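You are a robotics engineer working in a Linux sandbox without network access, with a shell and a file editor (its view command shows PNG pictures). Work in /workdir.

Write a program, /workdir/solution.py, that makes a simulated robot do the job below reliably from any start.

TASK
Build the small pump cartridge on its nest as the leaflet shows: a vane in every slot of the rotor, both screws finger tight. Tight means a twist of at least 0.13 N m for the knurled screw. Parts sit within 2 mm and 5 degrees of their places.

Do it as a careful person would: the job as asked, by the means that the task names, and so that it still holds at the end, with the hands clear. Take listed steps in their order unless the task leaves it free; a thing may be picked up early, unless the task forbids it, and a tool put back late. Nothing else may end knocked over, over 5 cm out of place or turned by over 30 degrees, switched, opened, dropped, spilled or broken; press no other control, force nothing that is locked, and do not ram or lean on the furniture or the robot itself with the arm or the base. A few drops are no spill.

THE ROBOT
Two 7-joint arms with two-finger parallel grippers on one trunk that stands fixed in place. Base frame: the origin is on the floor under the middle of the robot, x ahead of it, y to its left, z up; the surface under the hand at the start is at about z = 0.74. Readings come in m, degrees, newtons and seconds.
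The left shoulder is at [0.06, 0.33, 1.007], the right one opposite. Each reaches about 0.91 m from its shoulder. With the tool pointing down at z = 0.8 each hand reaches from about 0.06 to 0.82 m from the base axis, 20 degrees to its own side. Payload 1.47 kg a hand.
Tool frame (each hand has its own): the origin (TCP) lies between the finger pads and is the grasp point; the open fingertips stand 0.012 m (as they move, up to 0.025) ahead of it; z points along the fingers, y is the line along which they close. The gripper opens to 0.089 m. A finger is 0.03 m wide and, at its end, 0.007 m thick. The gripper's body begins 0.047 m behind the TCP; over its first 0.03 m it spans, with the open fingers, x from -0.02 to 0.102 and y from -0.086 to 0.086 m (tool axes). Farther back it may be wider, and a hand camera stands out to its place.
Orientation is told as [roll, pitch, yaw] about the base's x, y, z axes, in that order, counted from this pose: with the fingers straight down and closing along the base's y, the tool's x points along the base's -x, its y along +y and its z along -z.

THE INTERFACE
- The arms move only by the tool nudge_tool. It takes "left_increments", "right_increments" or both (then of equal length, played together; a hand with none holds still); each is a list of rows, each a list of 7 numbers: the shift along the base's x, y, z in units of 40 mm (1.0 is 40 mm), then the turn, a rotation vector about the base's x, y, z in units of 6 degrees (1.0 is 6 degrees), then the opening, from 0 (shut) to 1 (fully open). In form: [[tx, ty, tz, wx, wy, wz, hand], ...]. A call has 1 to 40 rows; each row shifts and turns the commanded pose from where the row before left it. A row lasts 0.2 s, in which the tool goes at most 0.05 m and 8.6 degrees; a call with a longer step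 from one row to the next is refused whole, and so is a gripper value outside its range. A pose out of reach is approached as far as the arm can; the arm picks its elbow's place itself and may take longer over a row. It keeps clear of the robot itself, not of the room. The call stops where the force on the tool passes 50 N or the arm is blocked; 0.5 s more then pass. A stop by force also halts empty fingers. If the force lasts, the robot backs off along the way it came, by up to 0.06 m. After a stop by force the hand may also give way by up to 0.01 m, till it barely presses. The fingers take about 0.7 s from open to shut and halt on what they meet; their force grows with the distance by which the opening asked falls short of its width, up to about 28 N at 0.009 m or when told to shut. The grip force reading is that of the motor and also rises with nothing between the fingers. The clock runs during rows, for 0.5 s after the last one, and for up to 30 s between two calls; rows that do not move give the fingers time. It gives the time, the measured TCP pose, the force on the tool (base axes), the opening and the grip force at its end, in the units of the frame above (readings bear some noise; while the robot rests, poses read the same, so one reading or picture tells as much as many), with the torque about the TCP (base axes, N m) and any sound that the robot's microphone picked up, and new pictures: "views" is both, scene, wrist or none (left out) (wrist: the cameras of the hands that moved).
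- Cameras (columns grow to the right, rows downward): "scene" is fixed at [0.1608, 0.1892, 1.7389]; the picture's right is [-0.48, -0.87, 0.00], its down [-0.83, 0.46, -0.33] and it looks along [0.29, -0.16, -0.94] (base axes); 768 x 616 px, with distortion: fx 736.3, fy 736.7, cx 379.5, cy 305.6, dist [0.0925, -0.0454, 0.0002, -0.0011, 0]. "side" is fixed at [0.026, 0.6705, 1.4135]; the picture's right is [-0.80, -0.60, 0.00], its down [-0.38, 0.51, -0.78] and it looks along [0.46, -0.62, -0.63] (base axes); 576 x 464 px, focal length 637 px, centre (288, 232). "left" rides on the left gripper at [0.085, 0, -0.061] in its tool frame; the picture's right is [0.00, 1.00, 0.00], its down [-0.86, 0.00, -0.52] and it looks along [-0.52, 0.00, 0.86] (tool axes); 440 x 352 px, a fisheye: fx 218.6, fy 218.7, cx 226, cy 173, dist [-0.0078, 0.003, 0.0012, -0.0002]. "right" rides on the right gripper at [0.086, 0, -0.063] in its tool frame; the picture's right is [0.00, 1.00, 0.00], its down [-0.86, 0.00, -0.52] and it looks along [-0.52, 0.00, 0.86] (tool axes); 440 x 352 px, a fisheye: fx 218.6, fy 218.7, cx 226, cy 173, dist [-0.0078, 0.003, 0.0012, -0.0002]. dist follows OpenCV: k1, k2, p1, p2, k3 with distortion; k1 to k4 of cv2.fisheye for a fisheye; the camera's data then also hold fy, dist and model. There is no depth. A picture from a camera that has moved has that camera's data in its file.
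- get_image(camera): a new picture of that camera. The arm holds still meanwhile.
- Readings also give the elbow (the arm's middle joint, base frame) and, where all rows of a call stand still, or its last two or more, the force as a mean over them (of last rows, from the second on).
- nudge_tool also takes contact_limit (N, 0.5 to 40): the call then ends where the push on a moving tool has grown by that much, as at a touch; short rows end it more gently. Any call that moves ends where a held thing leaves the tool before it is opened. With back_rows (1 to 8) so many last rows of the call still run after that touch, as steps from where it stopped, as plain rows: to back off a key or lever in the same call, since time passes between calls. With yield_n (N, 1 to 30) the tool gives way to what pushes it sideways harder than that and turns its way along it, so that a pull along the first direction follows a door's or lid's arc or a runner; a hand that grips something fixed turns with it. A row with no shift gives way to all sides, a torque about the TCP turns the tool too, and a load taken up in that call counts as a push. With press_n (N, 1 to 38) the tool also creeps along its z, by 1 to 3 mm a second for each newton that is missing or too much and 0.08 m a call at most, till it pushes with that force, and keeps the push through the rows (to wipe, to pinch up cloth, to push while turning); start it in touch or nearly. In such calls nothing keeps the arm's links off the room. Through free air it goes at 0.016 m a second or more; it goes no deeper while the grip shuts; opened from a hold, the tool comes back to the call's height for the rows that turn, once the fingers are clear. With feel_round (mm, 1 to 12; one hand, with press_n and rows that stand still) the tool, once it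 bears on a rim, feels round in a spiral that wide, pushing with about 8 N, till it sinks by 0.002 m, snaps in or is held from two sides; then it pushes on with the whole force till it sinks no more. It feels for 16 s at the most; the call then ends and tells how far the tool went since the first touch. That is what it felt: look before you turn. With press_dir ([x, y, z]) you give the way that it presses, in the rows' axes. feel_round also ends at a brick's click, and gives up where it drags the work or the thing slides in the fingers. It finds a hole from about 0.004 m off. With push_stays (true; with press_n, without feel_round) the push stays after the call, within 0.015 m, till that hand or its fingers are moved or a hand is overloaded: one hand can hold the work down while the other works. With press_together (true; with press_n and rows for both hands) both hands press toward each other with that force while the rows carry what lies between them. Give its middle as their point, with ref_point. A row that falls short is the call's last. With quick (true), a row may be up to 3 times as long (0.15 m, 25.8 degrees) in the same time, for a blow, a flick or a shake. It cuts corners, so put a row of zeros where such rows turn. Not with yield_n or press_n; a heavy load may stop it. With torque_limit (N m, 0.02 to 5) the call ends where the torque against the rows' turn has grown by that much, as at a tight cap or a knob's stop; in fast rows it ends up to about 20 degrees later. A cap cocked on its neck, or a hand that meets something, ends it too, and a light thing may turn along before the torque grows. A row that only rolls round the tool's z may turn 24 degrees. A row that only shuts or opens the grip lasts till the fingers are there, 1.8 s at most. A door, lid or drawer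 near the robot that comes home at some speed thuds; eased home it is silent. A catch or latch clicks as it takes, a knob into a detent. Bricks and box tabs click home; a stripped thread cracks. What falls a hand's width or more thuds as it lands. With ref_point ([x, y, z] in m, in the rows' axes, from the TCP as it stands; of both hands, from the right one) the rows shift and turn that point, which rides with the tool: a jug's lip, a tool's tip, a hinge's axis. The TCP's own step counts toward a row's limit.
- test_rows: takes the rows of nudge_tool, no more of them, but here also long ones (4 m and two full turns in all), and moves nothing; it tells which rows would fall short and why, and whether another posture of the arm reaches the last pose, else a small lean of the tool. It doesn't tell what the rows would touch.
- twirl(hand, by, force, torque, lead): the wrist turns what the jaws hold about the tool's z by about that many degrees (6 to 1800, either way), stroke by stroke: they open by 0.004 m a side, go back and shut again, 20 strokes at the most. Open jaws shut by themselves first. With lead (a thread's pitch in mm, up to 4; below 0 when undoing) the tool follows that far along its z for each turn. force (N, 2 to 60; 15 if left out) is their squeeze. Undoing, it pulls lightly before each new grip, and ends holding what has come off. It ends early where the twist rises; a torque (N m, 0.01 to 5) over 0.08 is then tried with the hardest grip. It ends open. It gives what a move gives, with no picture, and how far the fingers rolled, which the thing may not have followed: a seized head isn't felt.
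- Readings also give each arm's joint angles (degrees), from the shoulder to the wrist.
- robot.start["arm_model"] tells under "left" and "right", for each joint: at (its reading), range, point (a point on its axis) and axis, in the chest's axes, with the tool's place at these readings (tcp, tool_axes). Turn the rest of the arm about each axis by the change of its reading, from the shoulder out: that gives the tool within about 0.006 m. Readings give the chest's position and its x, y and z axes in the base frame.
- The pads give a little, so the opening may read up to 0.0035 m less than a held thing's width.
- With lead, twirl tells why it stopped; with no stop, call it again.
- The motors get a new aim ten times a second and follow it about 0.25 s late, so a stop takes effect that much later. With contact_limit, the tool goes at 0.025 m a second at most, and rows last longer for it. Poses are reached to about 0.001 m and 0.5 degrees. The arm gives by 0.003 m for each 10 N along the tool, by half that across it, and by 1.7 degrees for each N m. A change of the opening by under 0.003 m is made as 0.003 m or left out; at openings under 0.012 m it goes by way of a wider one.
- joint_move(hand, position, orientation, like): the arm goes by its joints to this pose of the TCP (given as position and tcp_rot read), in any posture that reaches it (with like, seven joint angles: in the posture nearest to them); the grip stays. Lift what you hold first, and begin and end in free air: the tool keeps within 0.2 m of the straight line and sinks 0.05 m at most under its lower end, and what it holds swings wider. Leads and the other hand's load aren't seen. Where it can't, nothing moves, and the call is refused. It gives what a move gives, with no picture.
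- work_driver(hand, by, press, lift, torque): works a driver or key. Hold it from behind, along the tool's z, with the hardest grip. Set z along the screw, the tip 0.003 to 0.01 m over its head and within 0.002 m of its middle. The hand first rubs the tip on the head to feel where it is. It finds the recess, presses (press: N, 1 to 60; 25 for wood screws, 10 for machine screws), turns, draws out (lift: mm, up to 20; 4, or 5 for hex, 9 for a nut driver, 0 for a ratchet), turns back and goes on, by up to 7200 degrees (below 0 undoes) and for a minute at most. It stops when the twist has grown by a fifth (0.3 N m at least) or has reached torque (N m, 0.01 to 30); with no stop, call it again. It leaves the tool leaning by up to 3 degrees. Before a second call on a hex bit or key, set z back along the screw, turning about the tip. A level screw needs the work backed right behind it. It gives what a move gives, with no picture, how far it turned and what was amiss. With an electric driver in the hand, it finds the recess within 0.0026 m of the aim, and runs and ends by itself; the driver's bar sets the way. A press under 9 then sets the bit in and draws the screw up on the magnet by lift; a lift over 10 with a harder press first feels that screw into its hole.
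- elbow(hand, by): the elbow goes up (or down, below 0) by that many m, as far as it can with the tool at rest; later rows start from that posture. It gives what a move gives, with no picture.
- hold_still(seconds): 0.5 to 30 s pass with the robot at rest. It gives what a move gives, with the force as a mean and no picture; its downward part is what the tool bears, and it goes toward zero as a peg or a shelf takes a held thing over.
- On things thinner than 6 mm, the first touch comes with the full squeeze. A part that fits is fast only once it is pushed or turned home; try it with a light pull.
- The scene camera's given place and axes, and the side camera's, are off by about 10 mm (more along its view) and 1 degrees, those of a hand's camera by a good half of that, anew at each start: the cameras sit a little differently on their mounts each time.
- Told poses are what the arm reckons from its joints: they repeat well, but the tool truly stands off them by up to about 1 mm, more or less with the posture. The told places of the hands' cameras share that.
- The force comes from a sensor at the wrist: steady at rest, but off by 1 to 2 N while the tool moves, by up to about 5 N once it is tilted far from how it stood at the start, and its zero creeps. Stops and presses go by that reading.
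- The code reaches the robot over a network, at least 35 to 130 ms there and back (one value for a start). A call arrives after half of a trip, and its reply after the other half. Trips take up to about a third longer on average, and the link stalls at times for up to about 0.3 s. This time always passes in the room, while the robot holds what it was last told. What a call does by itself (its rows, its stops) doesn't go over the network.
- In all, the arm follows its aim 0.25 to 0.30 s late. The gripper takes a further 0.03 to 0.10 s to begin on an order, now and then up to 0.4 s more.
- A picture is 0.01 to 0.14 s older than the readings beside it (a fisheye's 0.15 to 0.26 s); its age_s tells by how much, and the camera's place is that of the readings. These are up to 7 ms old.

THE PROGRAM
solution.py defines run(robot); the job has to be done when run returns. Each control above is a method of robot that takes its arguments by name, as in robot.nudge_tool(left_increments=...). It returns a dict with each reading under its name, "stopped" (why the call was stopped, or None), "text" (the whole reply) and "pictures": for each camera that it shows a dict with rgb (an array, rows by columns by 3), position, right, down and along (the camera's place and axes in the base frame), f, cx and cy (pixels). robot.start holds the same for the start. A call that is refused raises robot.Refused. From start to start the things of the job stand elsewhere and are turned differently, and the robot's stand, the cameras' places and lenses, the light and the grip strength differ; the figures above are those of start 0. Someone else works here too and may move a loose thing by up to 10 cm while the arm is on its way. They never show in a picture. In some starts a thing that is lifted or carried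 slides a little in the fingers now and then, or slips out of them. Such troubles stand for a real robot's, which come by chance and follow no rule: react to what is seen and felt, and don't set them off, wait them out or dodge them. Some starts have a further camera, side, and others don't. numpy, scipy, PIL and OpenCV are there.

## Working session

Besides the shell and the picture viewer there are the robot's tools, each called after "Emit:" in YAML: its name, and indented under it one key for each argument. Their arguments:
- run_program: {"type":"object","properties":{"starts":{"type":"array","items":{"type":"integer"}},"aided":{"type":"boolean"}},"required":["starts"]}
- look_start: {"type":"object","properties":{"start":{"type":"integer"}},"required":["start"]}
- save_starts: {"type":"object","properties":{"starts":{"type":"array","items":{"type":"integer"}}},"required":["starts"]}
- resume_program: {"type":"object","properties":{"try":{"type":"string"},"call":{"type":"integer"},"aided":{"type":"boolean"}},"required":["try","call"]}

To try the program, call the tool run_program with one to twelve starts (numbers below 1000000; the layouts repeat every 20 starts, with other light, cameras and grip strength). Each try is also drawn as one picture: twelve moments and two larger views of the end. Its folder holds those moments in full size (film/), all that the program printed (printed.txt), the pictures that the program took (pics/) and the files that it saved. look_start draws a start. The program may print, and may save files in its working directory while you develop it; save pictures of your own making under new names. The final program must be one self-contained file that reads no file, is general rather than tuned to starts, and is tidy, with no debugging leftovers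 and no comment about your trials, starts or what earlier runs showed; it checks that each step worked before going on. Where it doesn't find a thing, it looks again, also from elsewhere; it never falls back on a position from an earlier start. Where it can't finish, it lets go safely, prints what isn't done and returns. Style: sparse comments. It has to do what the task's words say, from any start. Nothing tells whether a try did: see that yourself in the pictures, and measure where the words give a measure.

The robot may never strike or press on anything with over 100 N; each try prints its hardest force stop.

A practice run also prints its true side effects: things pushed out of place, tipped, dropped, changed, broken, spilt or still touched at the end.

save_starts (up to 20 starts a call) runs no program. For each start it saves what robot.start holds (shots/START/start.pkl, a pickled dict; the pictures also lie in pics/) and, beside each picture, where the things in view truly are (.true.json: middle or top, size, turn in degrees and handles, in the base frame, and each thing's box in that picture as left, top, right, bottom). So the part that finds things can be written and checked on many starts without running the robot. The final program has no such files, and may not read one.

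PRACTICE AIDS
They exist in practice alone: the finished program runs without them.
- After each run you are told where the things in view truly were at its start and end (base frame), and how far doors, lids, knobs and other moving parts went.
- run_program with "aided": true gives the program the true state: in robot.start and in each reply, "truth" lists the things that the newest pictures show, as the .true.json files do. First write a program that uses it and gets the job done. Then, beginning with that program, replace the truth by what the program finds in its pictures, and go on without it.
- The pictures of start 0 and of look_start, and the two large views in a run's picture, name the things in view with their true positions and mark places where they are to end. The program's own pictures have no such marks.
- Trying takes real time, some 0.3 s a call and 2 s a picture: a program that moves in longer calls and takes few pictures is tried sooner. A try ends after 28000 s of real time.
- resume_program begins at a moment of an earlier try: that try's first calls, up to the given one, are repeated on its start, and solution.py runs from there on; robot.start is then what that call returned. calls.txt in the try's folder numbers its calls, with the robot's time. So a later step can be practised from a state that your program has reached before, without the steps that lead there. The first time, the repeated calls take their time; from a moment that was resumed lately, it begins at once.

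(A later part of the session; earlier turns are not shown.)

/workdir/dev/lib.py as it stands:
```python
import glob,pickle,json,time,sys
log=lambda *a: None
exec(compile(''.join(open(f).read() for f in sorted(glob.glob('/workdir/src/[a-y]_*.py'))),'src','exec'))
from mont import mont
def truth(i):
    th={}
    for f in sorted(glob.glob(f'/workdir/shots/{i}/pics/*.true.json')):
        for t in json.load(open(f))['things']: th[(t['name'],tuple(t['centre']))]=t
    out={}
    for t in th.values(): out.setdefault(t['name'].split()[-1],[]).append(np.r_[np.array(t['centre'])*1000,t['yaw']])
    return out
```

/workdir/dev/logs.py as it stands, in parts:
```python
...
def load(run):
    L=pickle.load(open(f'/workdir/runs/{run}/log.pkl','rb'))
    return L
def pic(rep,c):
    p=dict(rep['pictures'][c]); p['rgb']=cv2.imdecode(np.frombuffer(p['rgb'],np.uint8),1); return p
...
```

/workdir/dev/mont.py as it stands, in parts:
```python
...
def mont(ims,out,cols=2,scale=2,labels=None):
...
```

```bash
cd /workdir; cat dev/tr.py; cat dev/calls.py; cat dev/mont.py; python3 dev/tr.py 024_start1 rotor 125 200 2>&1 | head -70
```

```text
import sys,pickle,numpy as np
L=pickle.load(open(f'/workdir/runs/{sys.argv[1]}/log.pkl','rb')); name=sys.argv[2]; a,b=int(sys.argv[3]),int(sys.argv[4]); last=None
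for i,(n,kw,rep) in enumerate(L):
    if a<=i<=b and rep.get('pictures') and rep.get('truth'):
        t=[(tuple(round(1000*v) for v in t['centre']),t['yaw'],t.get('tilt')) for t in rep['truth'] if name in t['name']]
        if t!=last: print(i,t)
        last=t
import sys,pickle,numpy as np
np.set_printoptions(suppress=True, linewidth=200, precision=1)
L=pickle.load(open(f'/workdir/runs/{sys.argv[1]}/log.pkl','rb'))
for i in range(int(sys.argv[2]),int(sys.argv[3])+1):
    n,kw,r=L[i]
    if n=='get_image': print(i,n); continue
    s='left' if 'left_increments' in kw or kw.get('hand')=='left' else 'right'
    rows=np.array(kw.get(s+'_increments',[[0]*7]))
    print(i,n[:5],s[0],len(rows),40*rows[:,:3].sum(0),{k:v for k,v in kw.items() if 'incre' not in k and k in('contact_limit','press_n')},'p',1000*np.array(r[s+'_position']),'r',r[s+'_tcp_rot'],'F',r[s+'_wrist_force'],'w',round(1000*r[s+'_gripper_width'],1),'j',np.array(r[s+'_joint angles']).round().astype(int).tolist(),(r.get('stopped') or '')[:30])
import sys,cv2,numpy as np
def mont(ims,out,cols=2,scale=2,labels=None):
    r=[]
    for i,a in enumerate(ims):
        if isinstance(a,str):
            l=a.split('/')[-1]; a=cv2.imread(a)
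        else: l=''
        if labels: l=labels[i]
        a=cv2.resize(a,None,fx=scale,fy=scale,interpolation=cv2.INTER_CUBIC)
        cv2.putText(a,l,(4,16),0,0.5,(0,255,255),1)
        r.append(a)
    H=max(a.shape[0] for a in r);W=max(a.shape[1] for a in r)
    r=[np.pad(a,((0,H-a.shape[0]),(0,W-a.shape[1]),(0,0))) for a in r]
    while len(r)%cols: r.append(np.zeros_like(r[0]))
    cv2.imwrite(out,np.vstack([np.hstack(r[i:i+cols]) for i in range(0,len(r),cols)]))
if __name__=='__main__':
    mont(sys.argv[4:],sys.argv[1],int(sys.argv[2]),float(sys.argv[3]))
130 [((563, 124, 752), -102.0, 0)]
137 [((564, 124, 764), -102.0, 0)]
141 [((515, 31, 816), -121.0, 0)]
157 [((698, 26, 767), -176.0, 90)]
```

```bash
cd /workdir; tail -22 runs/024_start1/log.txt | cut -c1-230; python3 dev/calls.py 024_start1 134 139;  python3 dev/calls.py 024_start1 151 155; grep -H "slipped out of the fingers\|left the tool" runs/0*/log.txt | grep -v "   STOP" | cut -c1-100
```

```text
 393 locate pin tray [0.84] [0.89, 0.9] [-0.05  0.   -0.06]
 393 look_for [ 600.92 -276.38] [(np.float64(0.33), [476.0, -222.0, 30.0], 39, False), (np.float64(0.29), [620.0, -162.0, 26.0], 53, False), (np.float64(0.24), [480.0, -209.0, 28.0], 40, False)]
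 403 locate vane tray [0.97] [0.94, 0.94] [-0.27  0.12 -0.24]
 403 look_for [ 475.86 -222.47] [(np.float64(0.26), [460.0, -214.0, 27.0], 57, False), (np.float64(0.26), [462.0, -205.0, 26.0], 57, False), (np.float64(0.26), [459.0, -219.0, 27.0], 57, False)]
 411 look_for [600.92  79.09] [(np.float64(0.35), [693.0, 3.0, 25.0], 42, False), (np.float64(0.29), [684.0, 173.0, 33.0], 57, False), (np.float64(0.25), [696.0, -6.0, 28.0], 42, False)]
 421 look_for [693.01   3.25] [(np.float64(0.36), [699.0, -11.0, 29.0], 51, False), (np.float64(0.33), [697.0, -5.0, 23.0], 42, False), (np.float64(0.28), [695.0, 3.0, 26.0], 46, False)]
 429 locate cover [0.79, 0.15, 0.14] [0.83, 0.19, 0.21, 0.83] [ 0.43  0.57 -0.01]
 429 look_for [378.52 256.82] [(np.float64(0.35), [332.0, 371.0, 29.0], 63, False), (np.float64(0.24), [329.0, 298.0, 25.0], 58, False), (np.float64(0.09), [435.0, 199.0, 18.0], 8, False)]
 431 swing right [-56. -25.  -1. 136.  -0.  70. -56.] 0.6
 432 swing left [-53. -50.  44. 152.  34.  71. 121.] 0.5
 436 swing left [-52. -53.  44. 154.  35.  73.  50.] 0.3
 440 swing left [-42. -48.  34. 156.  26.  69. -24.] 0.5
 446 look_for [332.33 371.11] [(np.float64(0.25), [324.0, 370.0, 31.0], 72, False), (np.float64(0.16), [317.0, 391.0, 26.0], 92, False), (np.float64(0.06), [312.0, 357.0, 23.0], 27, False)]
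 454 locate cover [0.76, 0.17, 0.17] [0.82, 0.14, 0.14, 0.82] [-0.14 -1.42  0.05]
 454 look_for [489.72 256.82] [(np.float64(0.12), [472.0, 205.0, 44.0], 59, False), (np.float64(0.11), [494.0, 199.0, 26.0], 61, False), (np.float64(0.1), [476.0, 220.0, 19.0], 21, False)]
 462 locate cover [0.14, 0.08, 0.07] [0.57, 0.23, 0.21, 0.81] [-0.05 -0.47 -0.01]
 462 look_for [600.92 256.82] [(np.float64(0.4), [692.0, 209.0, 28.0], 66, False), (np.float64(0.37), [691.0, 218.0, 29.0], 64, False), (np.float64(0.18), [697.0, 151.0, 27.0], 43, False)]
 472 look_for [692.28 209.17] [(np.float64(0.71), [699.0, 209.0, 29.0], 81, False), (np.float64(0.35), [688.0, 181.0, 28.0], 59, False), (np.float64(0.27), [690.0, 182.0, 25.0], 41, False)]
 472 found []
 472 # advance rotor t None
 472 TROUBLE stopped no hand can bring the rotor to its place
 474 swing left [-56. -25.  -1. 136.  -0.  69. -56.] 0.9
134 nudge r 7 [ -0.1  -0.1 -17.9] {'contact_limit': 4} p [563.5 125.1 772.9] r [0.0, -0.1, -120.5] F [-0.1, -0.3, 0.4] w 64.8 j [37, 55, 9, 66, -9, 59, -13] 
135 nudge r 3 [0. 0. 0.] {} p [563.3 125.1 772.9] r [0.0, -0.1, -120.5] F [-0.2, 0.1, 0.5] w 53.2 j [37, 55, 9, 66, -9, 59, -13] 
136 nudge r 5 [ 0.  0. 12.] {} p [563.3 125.2 784.7] r [0.0, -0.1, -120.5] F [0.0, 0.2, -2.7] w 53.2 j [37, 54, 9, 66, -8, 60, -13] 
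137 get_image
138 nudge r 13 [ -63.4 -124.5   65.9] {} p [499.2   0.7 855.7] r [-0.3, -0.5, -143.9] F [-0.3, -0.2, 0.2] w 0.0 j [31, 23, 6, 106, -3, 52, 3] stopped in row 10 (right hand)
139 nudge r 9 [0. 0. 0.] {} p [499.2   0.8 855.7] r [-0.3, -0.4, -143.9] F [-0.3, -0.1, 0.3] w 65.2 j [31, 23, 6, 106, -3, 52, 3] 
151 nudge r 4 [  0.1  -0.4 -20. ] {} p [514.8  32.1 853.5] r [0.0, -0.1, 112.5] F [-0.2, 0.2, 0.1] w 64.8 j [49, 28, -13, 98, 8, 54, 101] 
152 nudge r 7 [  0.   -0.3 -17.8] {'contact_limit': 4} p [515.   32.4 835. ] r [0.0, -0.1, 112.5] F [0.0, 0.1, 0.4] w 64.8 j [49, 30, -12, 99, 8, 52, 101] 
153 nudge r 3 [0. 0. 0.] {} p [515.   32.4 835.2] r [0.0, -0.1, 112.5] F [0.2, 0.3, 0.1] w 53.2 j [49, 30, -12, 99, 8, 52, 101] 
154 nudge r 5 [ 0.  0. 12.] {} p [515.1  32.7 853.2] r [-0.1, -0.2, 112.5] F [-0.2, 0.6, 1.2] w 0.0 j [49, 29, -13, 98, 8, 54, 101] stopped in row 5 (right hand):
155 nudge r 9 [0. 0. 0.] {} p [514.7  32.6 852.3] r [-0.2, -0.1, 112.5] F [-0.1, 0.1, 0.1] w 64.8 j [49, 28, -13, 99, 8, 53, 101] 
runs/011_start7/log.txt: 149 TROUBLE the vane slipped out of the fingers
runs/011_start7/log.txt:    raise Slipped(f"the {self.load.name} slipped out of the fingers")
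runs/011_start7/log.txt:<run_path>.Slipped: the vane slipped out of the fingers
runs/013_start1/log.txt: 207 TROUBLE the vane slipped out of the fingers
runs/013_start12/log.txt:  40 TROUBLE the plate slipped out of the fingers
runs/013_start12/log.txt: 248 TROUBLE the vane slipped out of the fingers
runs/013_start2/log.txt: 226 TROUBLE the vane slipped out of the fingers
runs/013_start2/log.txt: 294 TROUBLE the vane slipped out of the fingers
runs/013_start3/log.txt: 121 TROUBLE the ring slipped out of the fingers
runs/013_start3/log.txt: 288 TROUBLE the vane slipped out of the fingers
runs/013_start4/log.txt: 195 TROUBLE the vane slipped out of the fingers
runs/013_start4/log.txt: 230 TROUBLE the vane slipped out of the fingers
runs/013_start4/log.txt:    raise Slipped(f"the {self.load.name} slipped out of the fingers")
runs/013_start4/log.txt:<run_path>.Slipped: the vane slipped out of the fingers
runs/013_start6/log.txt: 197 TROUBLE the vane slipped out of the fingers
runs/014_start16/log.txt:  44 TROUBLE the plate slipped out of the fingers
runs/014_start18/log.txt: 117 TROUBLE the ring slipped out of the fingers
runs/015_start12/log.txt: 120 TROUBLE the ring slipped out of the fingers
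runs/015_start16/log.txt: 175 TROUBLE the vane slipped out of the fingers
runs/015_start16/log.txt: 315 TROUBLE the vane slipped out of the fingers
runs/015_start18/log.txt: 164 TROUBLE the vane slipped out of the fingers
runs/015_start20/log.txt: 167 TROUBLE the vane slipped out of the fingers
runs/015_start20/log.txt: 196 TROUBLE the vane slipped out of the fingers
runs/015_start20/log.txt: 268 TROUBLE the vane slipped out of the fingers
runs/015_start24/log.txt: 202 TROUBLE the vane slipped out of the fingers
runs/015_start24/log.txt: 217 TROUBLE the vane slipped out of the fingers
runs/015_start24/log.txt: 335 TROUBLE the vane slipped out of the fingers
runs/015_start25/log.txt:  59 TROUBLE the plate slipped out of the fingers
runs/015_start25/log.txt:    raise Slipped(f"the {self.load.name} slipped out of the fingers")
runs/015_start25/log.txt:<run_path>.Slipped: the plate slipped out of the fingers
runs/015_start3/log.txt: 179 TROUBLE the vane slipped out of the fingers
runs/015_start3/log.txt: 305 TROUBLE the vane slipped out of the fingers
runs/018_start1/log.txt: 170 TROUBLE the vane slipped out of the fingers
runs/018_start1/log.txt: 263 TROUBLE the vane slipped out of the fingers
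runs/018_start12/log.txt:  64 TROUBLE the dowel slipped out of the fingers
runs/018_start12/log.txt: 612 TROUBLE the cover slipped out of the fingers
runs/018_start16/log.txt: 303 TROUBLE the vane slipped out of the fingers
runs/018_start18/log.txt: 261 TROUBLE the vane slipped out of the fingers
runs/018_start2/log.txt: 417 TROUBLE the screw slipped out of the fingers
runs/018_start20/log.txt: 218 TROUBLE the vane slipped out of the fingers
runs/018_start24/log.txt: 379 TROUBLE the cover slipped out of the fingers
runs/018_start25/log.txt: 141 TROUBLE the rotor slipped out of the fingers
runs/018_start25/log.txt: 307 TROUBLE the vane slipped out of the fingers
runs/018_start3/log.txt: 185 TROUBLE the vane slipped out of the fingers
runs/018_start3/log.txt: 322 TROUBLE the vane slipped out of the fingers
runs/018_start3/log.txt: 476 TROUBLE the vane slipped out of the fingers
runs/018_start6/log.txt: 179 TROUBLE the vane slipped out of the fingers
runs/018_start7/log.txt: 244 TROUBLE the vane slipped out of the fingers
runs/021_start2/log.txt: 502 TROUBLE the screw slipped out of the fingers
runs/022_start28/log.txt: 261 TROUBLE the vane slipped out of the fingers
runs/022_start28/log.txt: 324 TROUBLE the vane slipped out of the fingers
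runs/022_start29/log.txt: 221 TROUBLE the vane slipped out of the fingers
runs/022_start29/log.txt: 344 TROUBLE the vane slipped out of the fingers
runs/022_start30/log.txt: 246 TROUBLE the vane slipped out of the fingers
runs/022_start30/log.txt: 310 TROUBLE the vane slipped out of the fingers
runs/022_start30/log.txt: 539 TROUBLE the cover slipped out of the fingers
runs/022_start33/log.txt: 173 TROUBLE the vane slipped out of the fingers
runs/022_start34/log.txt: 185 TROUBLE the vane slipped out of the fingers
runs/023_start0/log.txt: 414 TROUBLE the vane slipped out of the fingers
runs/023_start10/log.txt: 225 TROUBLE the rotor slipped out of the fingers
runs/023_start10/log.txt: 400 TROUBLE the vane slipped out of the fingers
runs/023_start10/log.txt: 434 TROUBLE the vane slipped out of the fingers
runs/023_start10/log.txt: 704 TROUBLE the screw slipped out of the fingers
runs/023_start13/log.txt: 212 TROUBLE the vane slipped out of the fingers
runs/023_start15/log.txt: 108 TROUBLE the dowel slipped out of the fingers
runs/023_start15/log.txt: 160 TROUBLE the dowel slipped out of the fingers
runs/023_start2/log.txt: 310 TROUBLE the vane slipped out of the fingers
runs/024_start1/log.txt: 138 TROUBLE the rotor slipped out of the fingers
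runs/024_start1/log.txt: 154 TROUBLE the rotor slipped out of the fingers
```

```bash
cd /workdir; awk '$1>=37 && $1<=260' runs/024_start16/log.txt | grep -v "locate\|swing" | cut -c1-230 | head -60; python3 dev/tr.py 024_start16 plate 37 1420 | head -20
```

```text
  37 tell apart 0.8488372093023255 0.35784313725490197
  37 # advance plate t None
  37 plan plate ('left', 5.0, 'w', 83, 'lean', 0, 0, 'room', 20.0, 8.7, 'wind', 197, 240, 'nest', [551.0, 50.0])
  42 grip 84.0 [0.  0.5 0.7] [-0.22  0.2  -0.19  0.1  -0.1  -0.16]
  44 held plate 0.73 [ 0.01  0.2  -0.12 -0.08  0.37  0.24] y 0.18
  45 # drop plate 4 [526.  75.  81.]
  45 TROUBLE the plate slipped out (test)
  46 # hunt plate t 112.3
  54 look_for [525.82  74.99] [(0.41, [405.0, 76.0, 35.0], 43, False), (0.39, [434.0, 10.0, 63.0], 43, False), (0.33, [415.0, -16.0, 33.0], 35, False)]
  66 look_for [405.47  75.92] [(0.28, [389.0, 80.0, 39.0], 57, False), (0.27, [387.0, 65.0, 37.0], 57, False), (0.11, [391.0, 67.0, 34.0], 44, False)]
  76 look_for [433.6    9.92] [(0.12, [465.0, 22.0, 37.0], 52, False), (0.1, [422.0, 36.0, 65.0], 54, False), (0.1, [462.0, 25.0, 43.0], 54, False)]
  86 look_for [414.53 -16.34] [(0.22, [388.0, 15.0, 37.0], 58, False), (0.15, [436.0, -51.0, 41.0], 56, False), (0.14, [394.0, -51.0, 37.0], 51, False)]
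  94 look_for [542.37 148.08] [(0.67, [428.0, 33.0, 66.0], 50, False), (0.67, [428.0, 42.0, 66.0], 49, False), (0.32, [463.0, 119.0, 20.0], 11, False)]
  94 found []
  94 # advance plate t None
  94 plan plate ('right', 11.2, 'w', 83, 'lean', 54, 6, 'room', 20.0, 20.0, 'wind', 87, 87, None, [449.0, -349.0])
  99 spot 0.0 0.8 [0.87 0.46 0.  ]
 103 grip 0.0 [-0.4  0.1  0.2] [-0.09 -0.33 -0.11 -0.11 -0.12  0.11]
 104 TROUBLE the plate is not in the fingers
 104 # hunt plate t 336.5
 112 look_for [427.69  32.76] [(np.float64(0.34), [432.0, -91.0, 39.0], 55, False), (np.float64(0.25), [463.0, 117.0, 12.0], 6, False), (np.float64(0.24), [461.0, 118.0, 23.0], 7, False)]
 122 look_for [431.98 -90.89] [(np.float64(0.26), [432.0, -91.0, 43.0], 58, False), (np.float64(0.21), [430.0, -118.0, 44.0], 57, False), (np.float64(0.18), [431.0, -105.0, 40.0], 56, False)]
 130 look_for [424.32 -37.85] [(np.float64(0.31), [431.0, -110.0, 39.0], 55, False), (np.float64(0.31), [431.0, -99.0, 40.0], 55, False), (np.float64(0.29), [431.0, -90.0, 40.0], 55, False)]
 140 look_for [ 430.94 -109.62] [(np.float64(0.26), [432.0, -96.0, 43.0], 58, False), (np.float64(0.19), [429.0, -124.0, 41.0], 55, False), (np.float64(0.19), [429.0, -140.0, 40.0], 55, False)]
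 148 look_for [424.32 148.08] [(np.float64(0.35), [384.0, 242.0, 41.0], 62, False), (np.float64(0.33), [385.0, 251.0, 43.0], 62, False), (np.float64(0.33), [462.0, 118.0, 11.0], 0, False)]
 158 look_for [383.92 242.27] [(np.float64(0.21), [388.0, 253.0, 40.0], 58, False), (np.float64(0.18), [386.0, 225.0, 37.0], 58, False), (np.float64(0.15), [385.0, 234.0, 40.0], 57, False)]
 168 look_for [461.76 117.73] [(np.float64(0.34), [462.0, 117.0, 11.0], 0, False), (np.float64(0.26), [460.0, 119.0, 17.0], 11, False), (np.float64(0.26), [463.0, 117.0, 23.0], 18, False)]
 176 look_for [542.37 -37.85] [(np.float64(0.68), [428.0, 58.0, 59.0], 43, False), (np.float64(0.56), [661.0, -62.0, 58.0], 40, False), (np.float64(0.54), [657.0, -74.0, 60.0], 40, False)]
 176 found []
 176 # advance plate t None
 176 plan plate ('right', 3.3, 'w', 83, 'lean', 43, 0, 'room', 20.0, 20.0, 'wind', 191, 201, None, [449.0, -394.0])
 178 spot 0.1 0.0 [-0.47 -0.19 -0.  ]
 186 grip 0.0 [-0.4  0.2  0.3] [ 0.2   0.02  0.54 -0.06  0.16  0.03]
 187 TROUBLE the plate is not in the fingers
 187 # hunt plate t 669.9
 195 look_for [427.81  57.89] [(np.float64(0.31), [516.0, -8.0, 42.0], 59, False), (np.float64(0.31), [510.0, -7.0, 42.0], 59, False), (np.float64(0.29), [461.0, 118.0, 21.0], 10, False)]
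 205 look_for [515.62  -7.71] [(np.float64(0.16), [518.0, -7.0, 43.0], 59, False), (np.float64(0.14), [519.0, -7.0, 39.0], 55, False), (np.float64(0.13), [513.0, -2.0, 47.0], 55, False)]
 213 look_for [424.32 148.08] [(np.float64(0.34), [462.0, 117.0, 11.0], 0, False), (np.float64(0.31), [385.0, 246.0, 44.0], 61, False), (np.float64(0.28), [549.0, 87.0, 82.0], 15, False)]
 223 look_for [461.68 117.08] [(np.float64(0.33), [462.0, 117.0, 11.0], 0, False), (np.float64(0.27), [460.0, 118.0, 17.0], 12, False), (np.float64(0.23), [463.0, 117.0, 23.0], 21, False)]
 233 look_for [385.28 246.21] [(np.float64(0.2), [388.0, 255.0, 41.0], 58, False), (np.float64(0.2), [388.0, 277.0, 41.0], 58, False), (np.float64(0.2), [388.0, 241.0, 41.0], 59, False)]
 241 look_for [424.32 -37.85] [(np.float64(0.3), [431.0, -97.0, 41.0], 55, False), (np.float64(0.29), [433.0, -72.0, 40.0], 55, False), (np.float64(0.24), [460.0, 87.0, 35.0], 24, False)]
 249 look_for [542.37 148.08] [(np.float64(0.65), [432.0, 222.0, 60.0], 42, False), (np.float64(0.64), [432.0, 82.0, 59.0], 41, False), (np.float64(0.35), [461.0, 118.0, 17.0], 12, False)]
 249 found []
 249 # advance plate t None
 249 plan plate ('right', 3.5, 'w', 83, 'lean', 42, 0, 'room', 20.0, 20.0, 'wind', 142, 141, None, [449.0, -394.0])
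 251 spot 0.0 -0.5 [-1.07  0.15 -0.  ]
 255 grip 0.0 [-0.9 -0.2  0.4] [ 0.   -0.81  0.21  0.06 -0.16  0.02]
 256 TROUBLE the plate is not in the fingers
 256 # hunt plate t 944.7
37 [((436, 164, 750), 51.0, 0)]
44 [((436, 165, 762), 51.0, 0)]
48 [((462, 116, 757), 66.0, 19)]
```

```bash
cd /workdir/dev; cat > pv.py <<'P'
# pv.py RUN scale cols calls...
from logs import *
run=sys.argv[1]; L=load(run); ims=[];lab=[]
for a in sys.argv[4:]:
    i=int(a)
    while L[i][0]!='get_image': i+=1
    p=pic(L[i][2],L[i][1]['camera']); ims.append(p['rgb'][...,::-1].copy()); lab.append(f'{run} {i}')
mont(ims,'/workdir/v/a.png',int(sys.argv[3]),float(sys.argv[2]),lab)
P
python3 pv.py 024_start16 1.5 2 47 49 51 53
```

```text
(no output)
```

View /workdir/v/a.png

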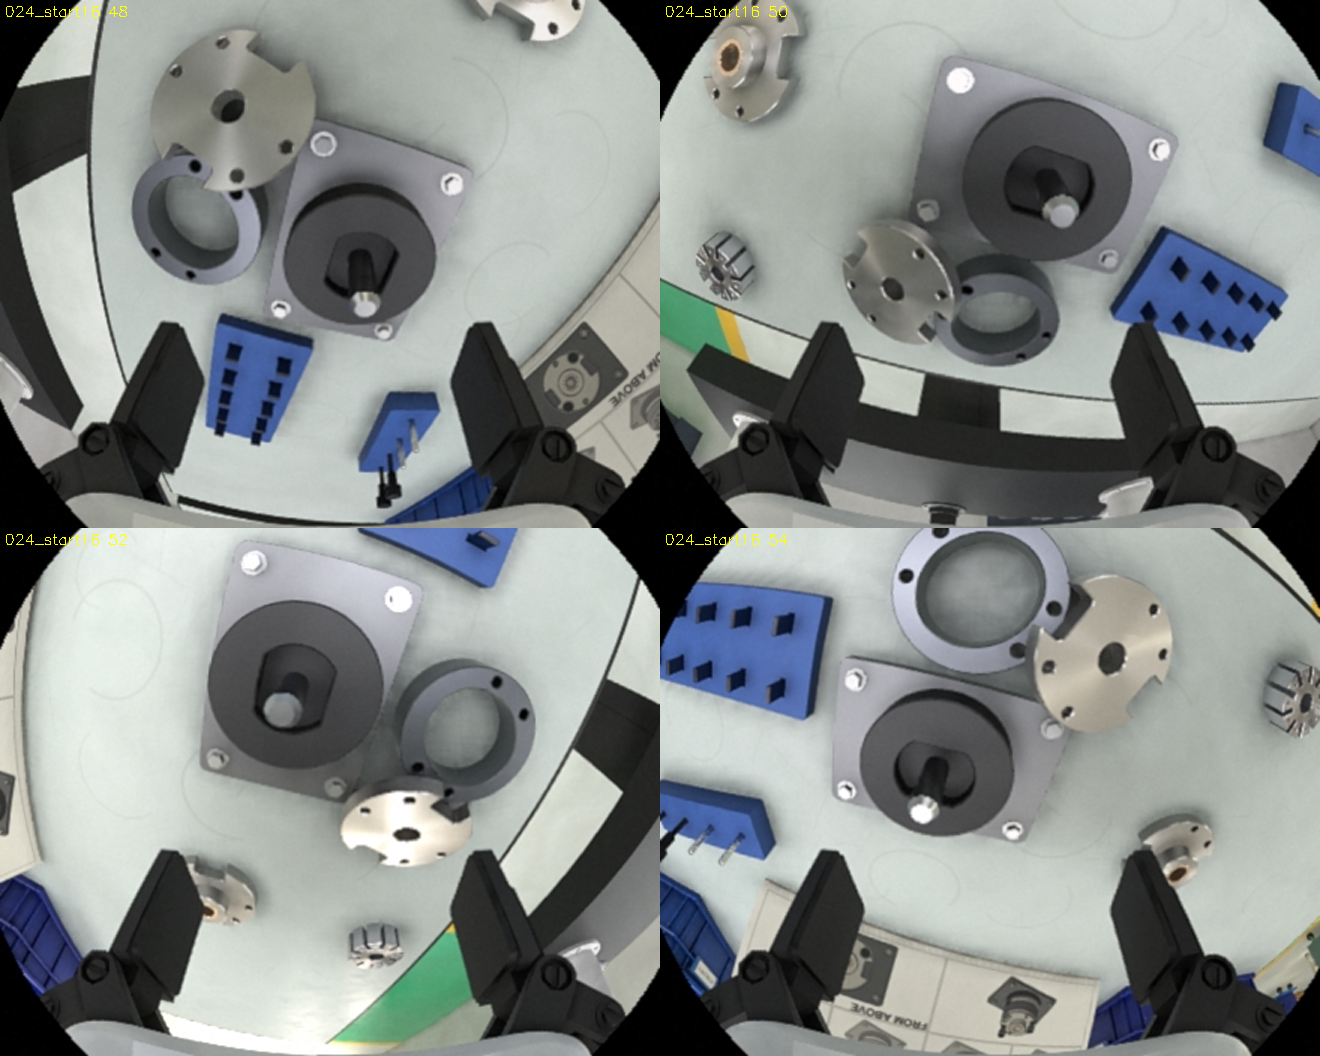

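```bash
cd /workdir/dev; python3 pv.py 024_start1 1.5 2 150 291 293 297
```

```text
(no output)
```

View /workdir/v/a.png

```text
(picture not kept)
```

```bash
cd /workdir; awk '$1>=505' runs/024_start19/log.txt | grep -v "locate\|swing\|push" | cut -c1-210 | head -70; python3 dev/tr.py 024_start19 screw 505 980 | head
```

```text
 506 measure cover 0.63 [-0.02 -0.68  0.15] [-0.02 -0.68  0.38]
 506 truth [('plate', [0.5, 0.049, 0.77], 90.0, 0), ('ring', [0.5, 0.05, 0.792], 90.0, 0), ('rotor', [0.5, 0.05, 0.792], 18.0, 0), ('cover', [0.501, 0.05, 0.817], -90.0, 0)]
 506 # advance screw t None
 506 plan screw ('left', 5.0, 'w', 18.5, 'lean', 0, 0, 'room', 17.4, 11.7, 'wind', 110, 122, 'cover', [475.0, 75.0])
 508 measure pin tray 1.0 [-0.47 -0.52 -0.14] 
 508 measure screw 0.54 [ 0.47 -0.02  0.  ] 
 511 grip 18.0 [-0.6 -0.2  0. ] [-0.49 -0.08  0.1   0.1   0.1  -0.01]
 513 # drop screw 1 [541. -28.  81.]
 513 TROUBLE the screw slipped out (test)
 514 # hunt screw t 1082.1
 522 look_for [540.45 -28.55] [(0.52, [570.0, -74.0, 40.0], 0, True), (0.23, [477.0, -91.0, 20.0], 83, False), (0.23, [476.0, -92.0, 20.0], 83, False)]
 532 look_for [569.86 -73.85] [(0.51, [570.0, -74.0, 40.0], 0, True), (0.11, [545.0, -77.0, 30.0], 83, False), (0.11, [545.0, -77.0, 31.0], 80, False)]
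 532 found []
 532 # advance screw t None
 532 plan screw ('left', 4.9, 'w', 18.5, 'lean', 0, 0, 'room', 17.7, 11.7, 'wind', 110, 122, 'cover', [475.0, 75.0])
 534 measure pin tray 1.0 [-0.41  0.11  0.05] 
 534 measure screw 0.3 [-0.09  0.32  0.  ] 
 536 plan screw ('left', 4.9, 'w', 18.5, 'lean', 0, 0, 'room', 17.7, 11.7, 'wind', 110, 122, 'cover', [475.0, 75.0])
 538 measure pin tray 0.99 [ 0.11  0.62 -0.18] 
 538 measure screw 0.34 [0.04 0.36 0.  ] 
 541 grip 18.0 [-0.5 -0.5  0.3] [ 0.2  -1.09  0.1   0.   -0.1  -0.22]
 544 measure cover 0.68 [ 0.11  0.19 -0.49] [ 0.09 -0.49 -0.11]
 551 over [-0.48  0.48 39.1   0.06] [-0.4 -0.4 -0.2]
 554 down 0 [0.35 0.59 3.3  0.06] [-0.7 -0.9 -0.4]
 555 seated [ 0.38  0.45 -0.5  -0.04] [-1.1 -1.4  0.4]
 557 truth []
 557 # advance screw t 1186.6
 557 plan screw ('left', 4.9, 'w', 18.5, 'lean', 0, 0, 'room', 20.0, 11.7, 'wind', 213, 223, 'cover', [525.0, 25.0])
 559 measure pin tray 0.95 [ 0.28 -0.22  0.18] 
 559 measure screw 0.56 [-0.3   0.45  0.  ] 
 562 grip 17.7 [-0.6 -0.6  0.3] [-0.86  0.32  0.   -0.   -0.1  -0.1 ]
 564 # drop screw 3 [536. -23.  80.]
 564 TROUBLE the screw slipped out (test)
 565 # hunt screw t 1202.9
 573 look_for [537.26 -24.06] [(0.86, [518.0, -88.0, 7.0], 83, False), (0.86, [518.0, -88.0, 7.0], 83, False), (0.86, [518.0, -88.0, 7.0], 83, False)]
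 573 found []
 573 # advance screw t None
 573 plan screw ('left', 15.7, 'w', 18.5, 'lean', 0, 0, 'room', 5.4, 20.0, 'wind', 130, 165, None, [413.0, 218.0])
 575 spot 0.83 0.1 [-0.44 -0.79 -0.  ]
 578 grip 17.7 [-0.6 -0.4  0.1] [-0.44 -0.19 -0.1   0.2  -0.   -0.14]
 584 over [-0.1   2.15 -0.17  0.1 ] [-0.4 -0.5 -0.5]
 586 down 0 [-0.24  2.85 -0.13  0.1 ] [-0.5 -0.5 -0.5]
 589 seated [ 0.02  0.78 -0.52  0.1 ] [-0.4 -0.5  0.6]
 591 truth []
 591 # hunt screw t 1269.5
 599 look_for [382.47 235.57] [(np.float64(0.8), [385.0, 239.0, 7.0], 83, False), (np.float64(0.8), [385.0, 239.0, 7.0], 83, False), (np.float64(0.8), [385.0, 239.0, 7.0], 83, False)]
 599 found []
 599 # advance screw t None
 599 plan screw ('left', 9.3, 'w', 18.5, 'lean', 0, 0, 'room', 20.0, 20.0, 'wind', 161, 166, None, [413.0, 218.0])
 601 spot 0.85 -0.0 [ 0.43 -0.28 -0.  ]
 604 grip 17.7 [-0.4 -0.6 -0.1] [ 0.3  -0.05 -0.9  -0.1   0.   -0.18]
 612 over [0.42 2.57 0.61 0.07] [-0.4 -0.4 -0.5]
 614 down 0 [0.57 3.13 0.94 0.07] [-0.5 -0.4 -0.6]
 615 seated [0.65 0.28 0.33 0.07] [-0.3 -0.3  0.1]
 617 truth []
 617 # hunt screw t 1323.6
 625 look_for [382.47 235.57] [(np.float64(0.82), [382.0, 236.0, 7.0], 83, False), (np.float64(0.82), [382.0, 236.0, 7.0], 83, False), (np.float64(0.74), [382.0, 236.0, 7.0], 84, False)]
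 625 found []
 625 # advance screw t None
 625 plan screw ('right', 8.8, 'w', 18.5, 'lean', 56, 27, 'room', 14.4, 16.6, 'wind', 273, 276, 'cover', [525.0, 25.0])
 627 STOP refused it found no way there; nothing moved
 630 STOP short [198.    11.01] [-44.1 -43.  105.9 108.9  -6.   62.   93. ]
 630 STOP refused it found no way there; nothing moved
 633 STOP short [198.    11.01] [-44.1 -43.  105.9 108.9  -6.   62.   93. ]
 633 STOP refused it found no way there; nothing moved
 634 TROUBLE the right hand did not get where it was sent
 634 # advance screw t 1367.3
 634 plan screw ('right', 9.9, 'w', 18.5, 'lean', 0, 0, 'room', 20.0, 20.0, 'wind', 272, 272, None, [412.0, 174.0])
 637 spot 0.81 0.1 [ 0.95 -0.66 -0.  ]
 640 grip 17.7 [-0.2  0.4  1.4] [ 0.02  0.31 -0.6  -0.2   0.1  -0.24]
506 []
```

```bash
cd /workdir; awk '$1>=634' runs/024_start19/log.txt | grep "plan\|look_for\|TROUB" | cut -c1-130 | head -30; grep "nest'" runs/024_start19/log.txt | head -1
```

```text
 634 TROUBLE the right hand did not get where it was sent
 634 plan screw ('right', 9.9, 'w', 18.5, 'lean', 0, 0, 'room', 20.0, 20.0, 'wind', 272, 272, None, [412.0, 174.0])
 657 look_for [382.47 192.42] [(np.float64(0.77), [382.0, 194.0, 7.0], 83, False), (np.float64(0.77), [382.0, 194.0, 7.0], 83, Fal
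 657 plan screw ('right', 9.7, 'w', 18.5, 'lean', 0, 0, 'room', 20.0, 20.0, 'wind', 272, 272, None, [412.0, 174.0])
 686 look_for [382.47 192.42] [(np.float64(0.71), [382.0, 194.0, 7.0], 83, False), (np.float64(0.71), [382.0, 194.0, 7.0], 83, Fal
 686 plan screw ('right', 9.7, 'w', 18.5, 'lean', 0, 0, 'room', 20.0, 20.0, 'wind', 93, 92, None, [412.0, 174.0])
 712 look_for [382.47 192.42] [(np.float64(0.67), [383.0, 193.0, 7.0], 83, False), (np.float64(0.67), [383.0, 193.0, 7.0], 83, Fal
 712 plan screw ('right', 9.7, 'w', 18.5, 'lean', 0, 0, 'room', 20.0, 20.0, 'wind', 93, 92, None, [412.0, 174.0])
 740 look_for [382.47 192.42] [(np.float64(0.66), [383.0, 193.0, 7.0], 83, False), (np.float64(0.65), [383.0, 193.0, 7.0], 83, Fal
 740 plan screw ('right', 9.7, 'w', 18.5, 'lean', 0, 0, 'room', 20.0, 20.0, 'wind', 273, 272, None, [412.0, 174.0])
 762 look_for [382.47 192.42] [(np.float64(0.63), [382.0, 194.0, 7.0], 83, False), (np.float64(0.63), [382.0, 194.0, 7.0], 83, Fal
 762 plan screw ('right', 9.7, 'w', 18.5, 'lean', 0, 0, 'room', 20.0, 20.0, 'wind', 273, 272, None, [412.0, 174.0])
 784 look_for [382.47 192.42] [(np.float64(0.56), [382.0, 194.0, 7.0], 83, False), (np.float64(0.55), [382.0, 194.0, 7.0], 83, Fal
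 794 look_for [381.75 193.64] [(np.float64(0.58), [382.0, 194.0, 7.0], 83, False), (np.float64(0.57), [382.0, 194.0, 7.0], 83, Fal
 794 plan screw ('right', 9.7, 'w', 18.5, 'lean', 0, 0, 'room', 20.0, 20.0, 'wind', 272, 272, None, [412.0, 174.0])
 816 look_for [382.47 192.42] [(np.float64(0.54), [385.0, 192.0, 7.0], 83, False), (np.float64(0.54), [382.0, 193.0, 7.0], 83, Fal
 826 look_for [384.56 191.74] [(np.float64(0.54), [382.0, 193.0, 7.0], 83, False), (np.float64(0.54), [382.0, 193.0, 7.0], 83, Fal
 836 look_for [482.05  72.13] [(np.float64(0.16), [455.0, 66.0, 15.0], 83, False), (np.float64(0.13), [454.0, 63.0, 15.0], 83, Fal
 836 plan screw ('right', 9.7, 'w', 18.5, 'lean', 0, 0, 'room', 20.0, 20.0, 'wind', 273, 272, None, [412.0, 174.0])
 859 look_for [382.47 192.42] [(np.float64(0.5), [385.0, 192.0, 6.0], 84, False), (np.float64(0.48), [383.0, 193.0, 7.0], 83, Fals
 869 look_for [385.02 191.52] [(np.float64(0.51), [383.0, 193.0, 7.0], 83, False), (np.float64(0.5), [383.0, 193.0, 7.0], 83, Fals
 869 plan screw ('right', 9.7, 'w', 18.5, 'lean', 0, 0, 'room', 20.0, 20.0, 'wind', 272, 272, None, [412.0, 174.0])
 891 look_for [382.47 192.42] [(np.float64(0.45), [382.0, 193.0, 7.0], 83, False), (np.float64(0.45), [382.0, 193.0, 7.0], 83, Fal
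 901 look_for [382.07 192.87] [(np.float64(0.47), [382.0, 193.0, 7.0], 83, False), (np.float64(0.46), [382.0, 193.0, 7.0], 83, Fal
 901 plan screw ('right', 9.7, 'w', 18.5, 'lean', 0, 0, 'room', 20.0, 20.0, 'wind', 273, 272, None, [412.0, 174.0])
 925 look_for [382.47 192.42] [(np.float64(0.62), [385.0, 191.0, 7.0], 83, False), (np.float64(0.52), [386.0, 191.0, 6.0], 84, Fal
 925 plan screw ('right', 9.7, 'w', 18.5, 'lean', 0, 0, 'room', 20.0, 20.0, 'wind', 92, 92, None, [412.0, 174.0])
 947 look_for [382.47 192.42] [(np.float64(0.44), [378.0, 195.0, 7.0], 83, False), (np.float64(0.41), [378.0, 195.0, 7.0], 84, Fal
 957 look_for [378.34 195.45] [(np.float64(0.44), [382.0, 193.0, 7.0], 83, False), (np.float64(0.44), [382.0, 193.0, 7.0], 83, Fal
 957 plan screw ('right', 9.7, 'w', 18.5, 'lean', 0, 0, 'room', 20.0, 20.0, 'wind', 92, 92, None, [412.0, 174.0])
   3 [('nest', 0.62, [506.0, 67.0], 90), ('plate', 0.73, [364.0, 81.0], 83), ('ring', 0.66, [388.0, 233.0], 35), ('rotor', 0.53, [560.0, 206.0], 30), ('cover', 0.56, [594.0, 324.0], 83), ('vane tray', 0.97, [475.0, -165.0], 0), ('pin tray', 0.93, [582.0, -40.0], -108)]
```

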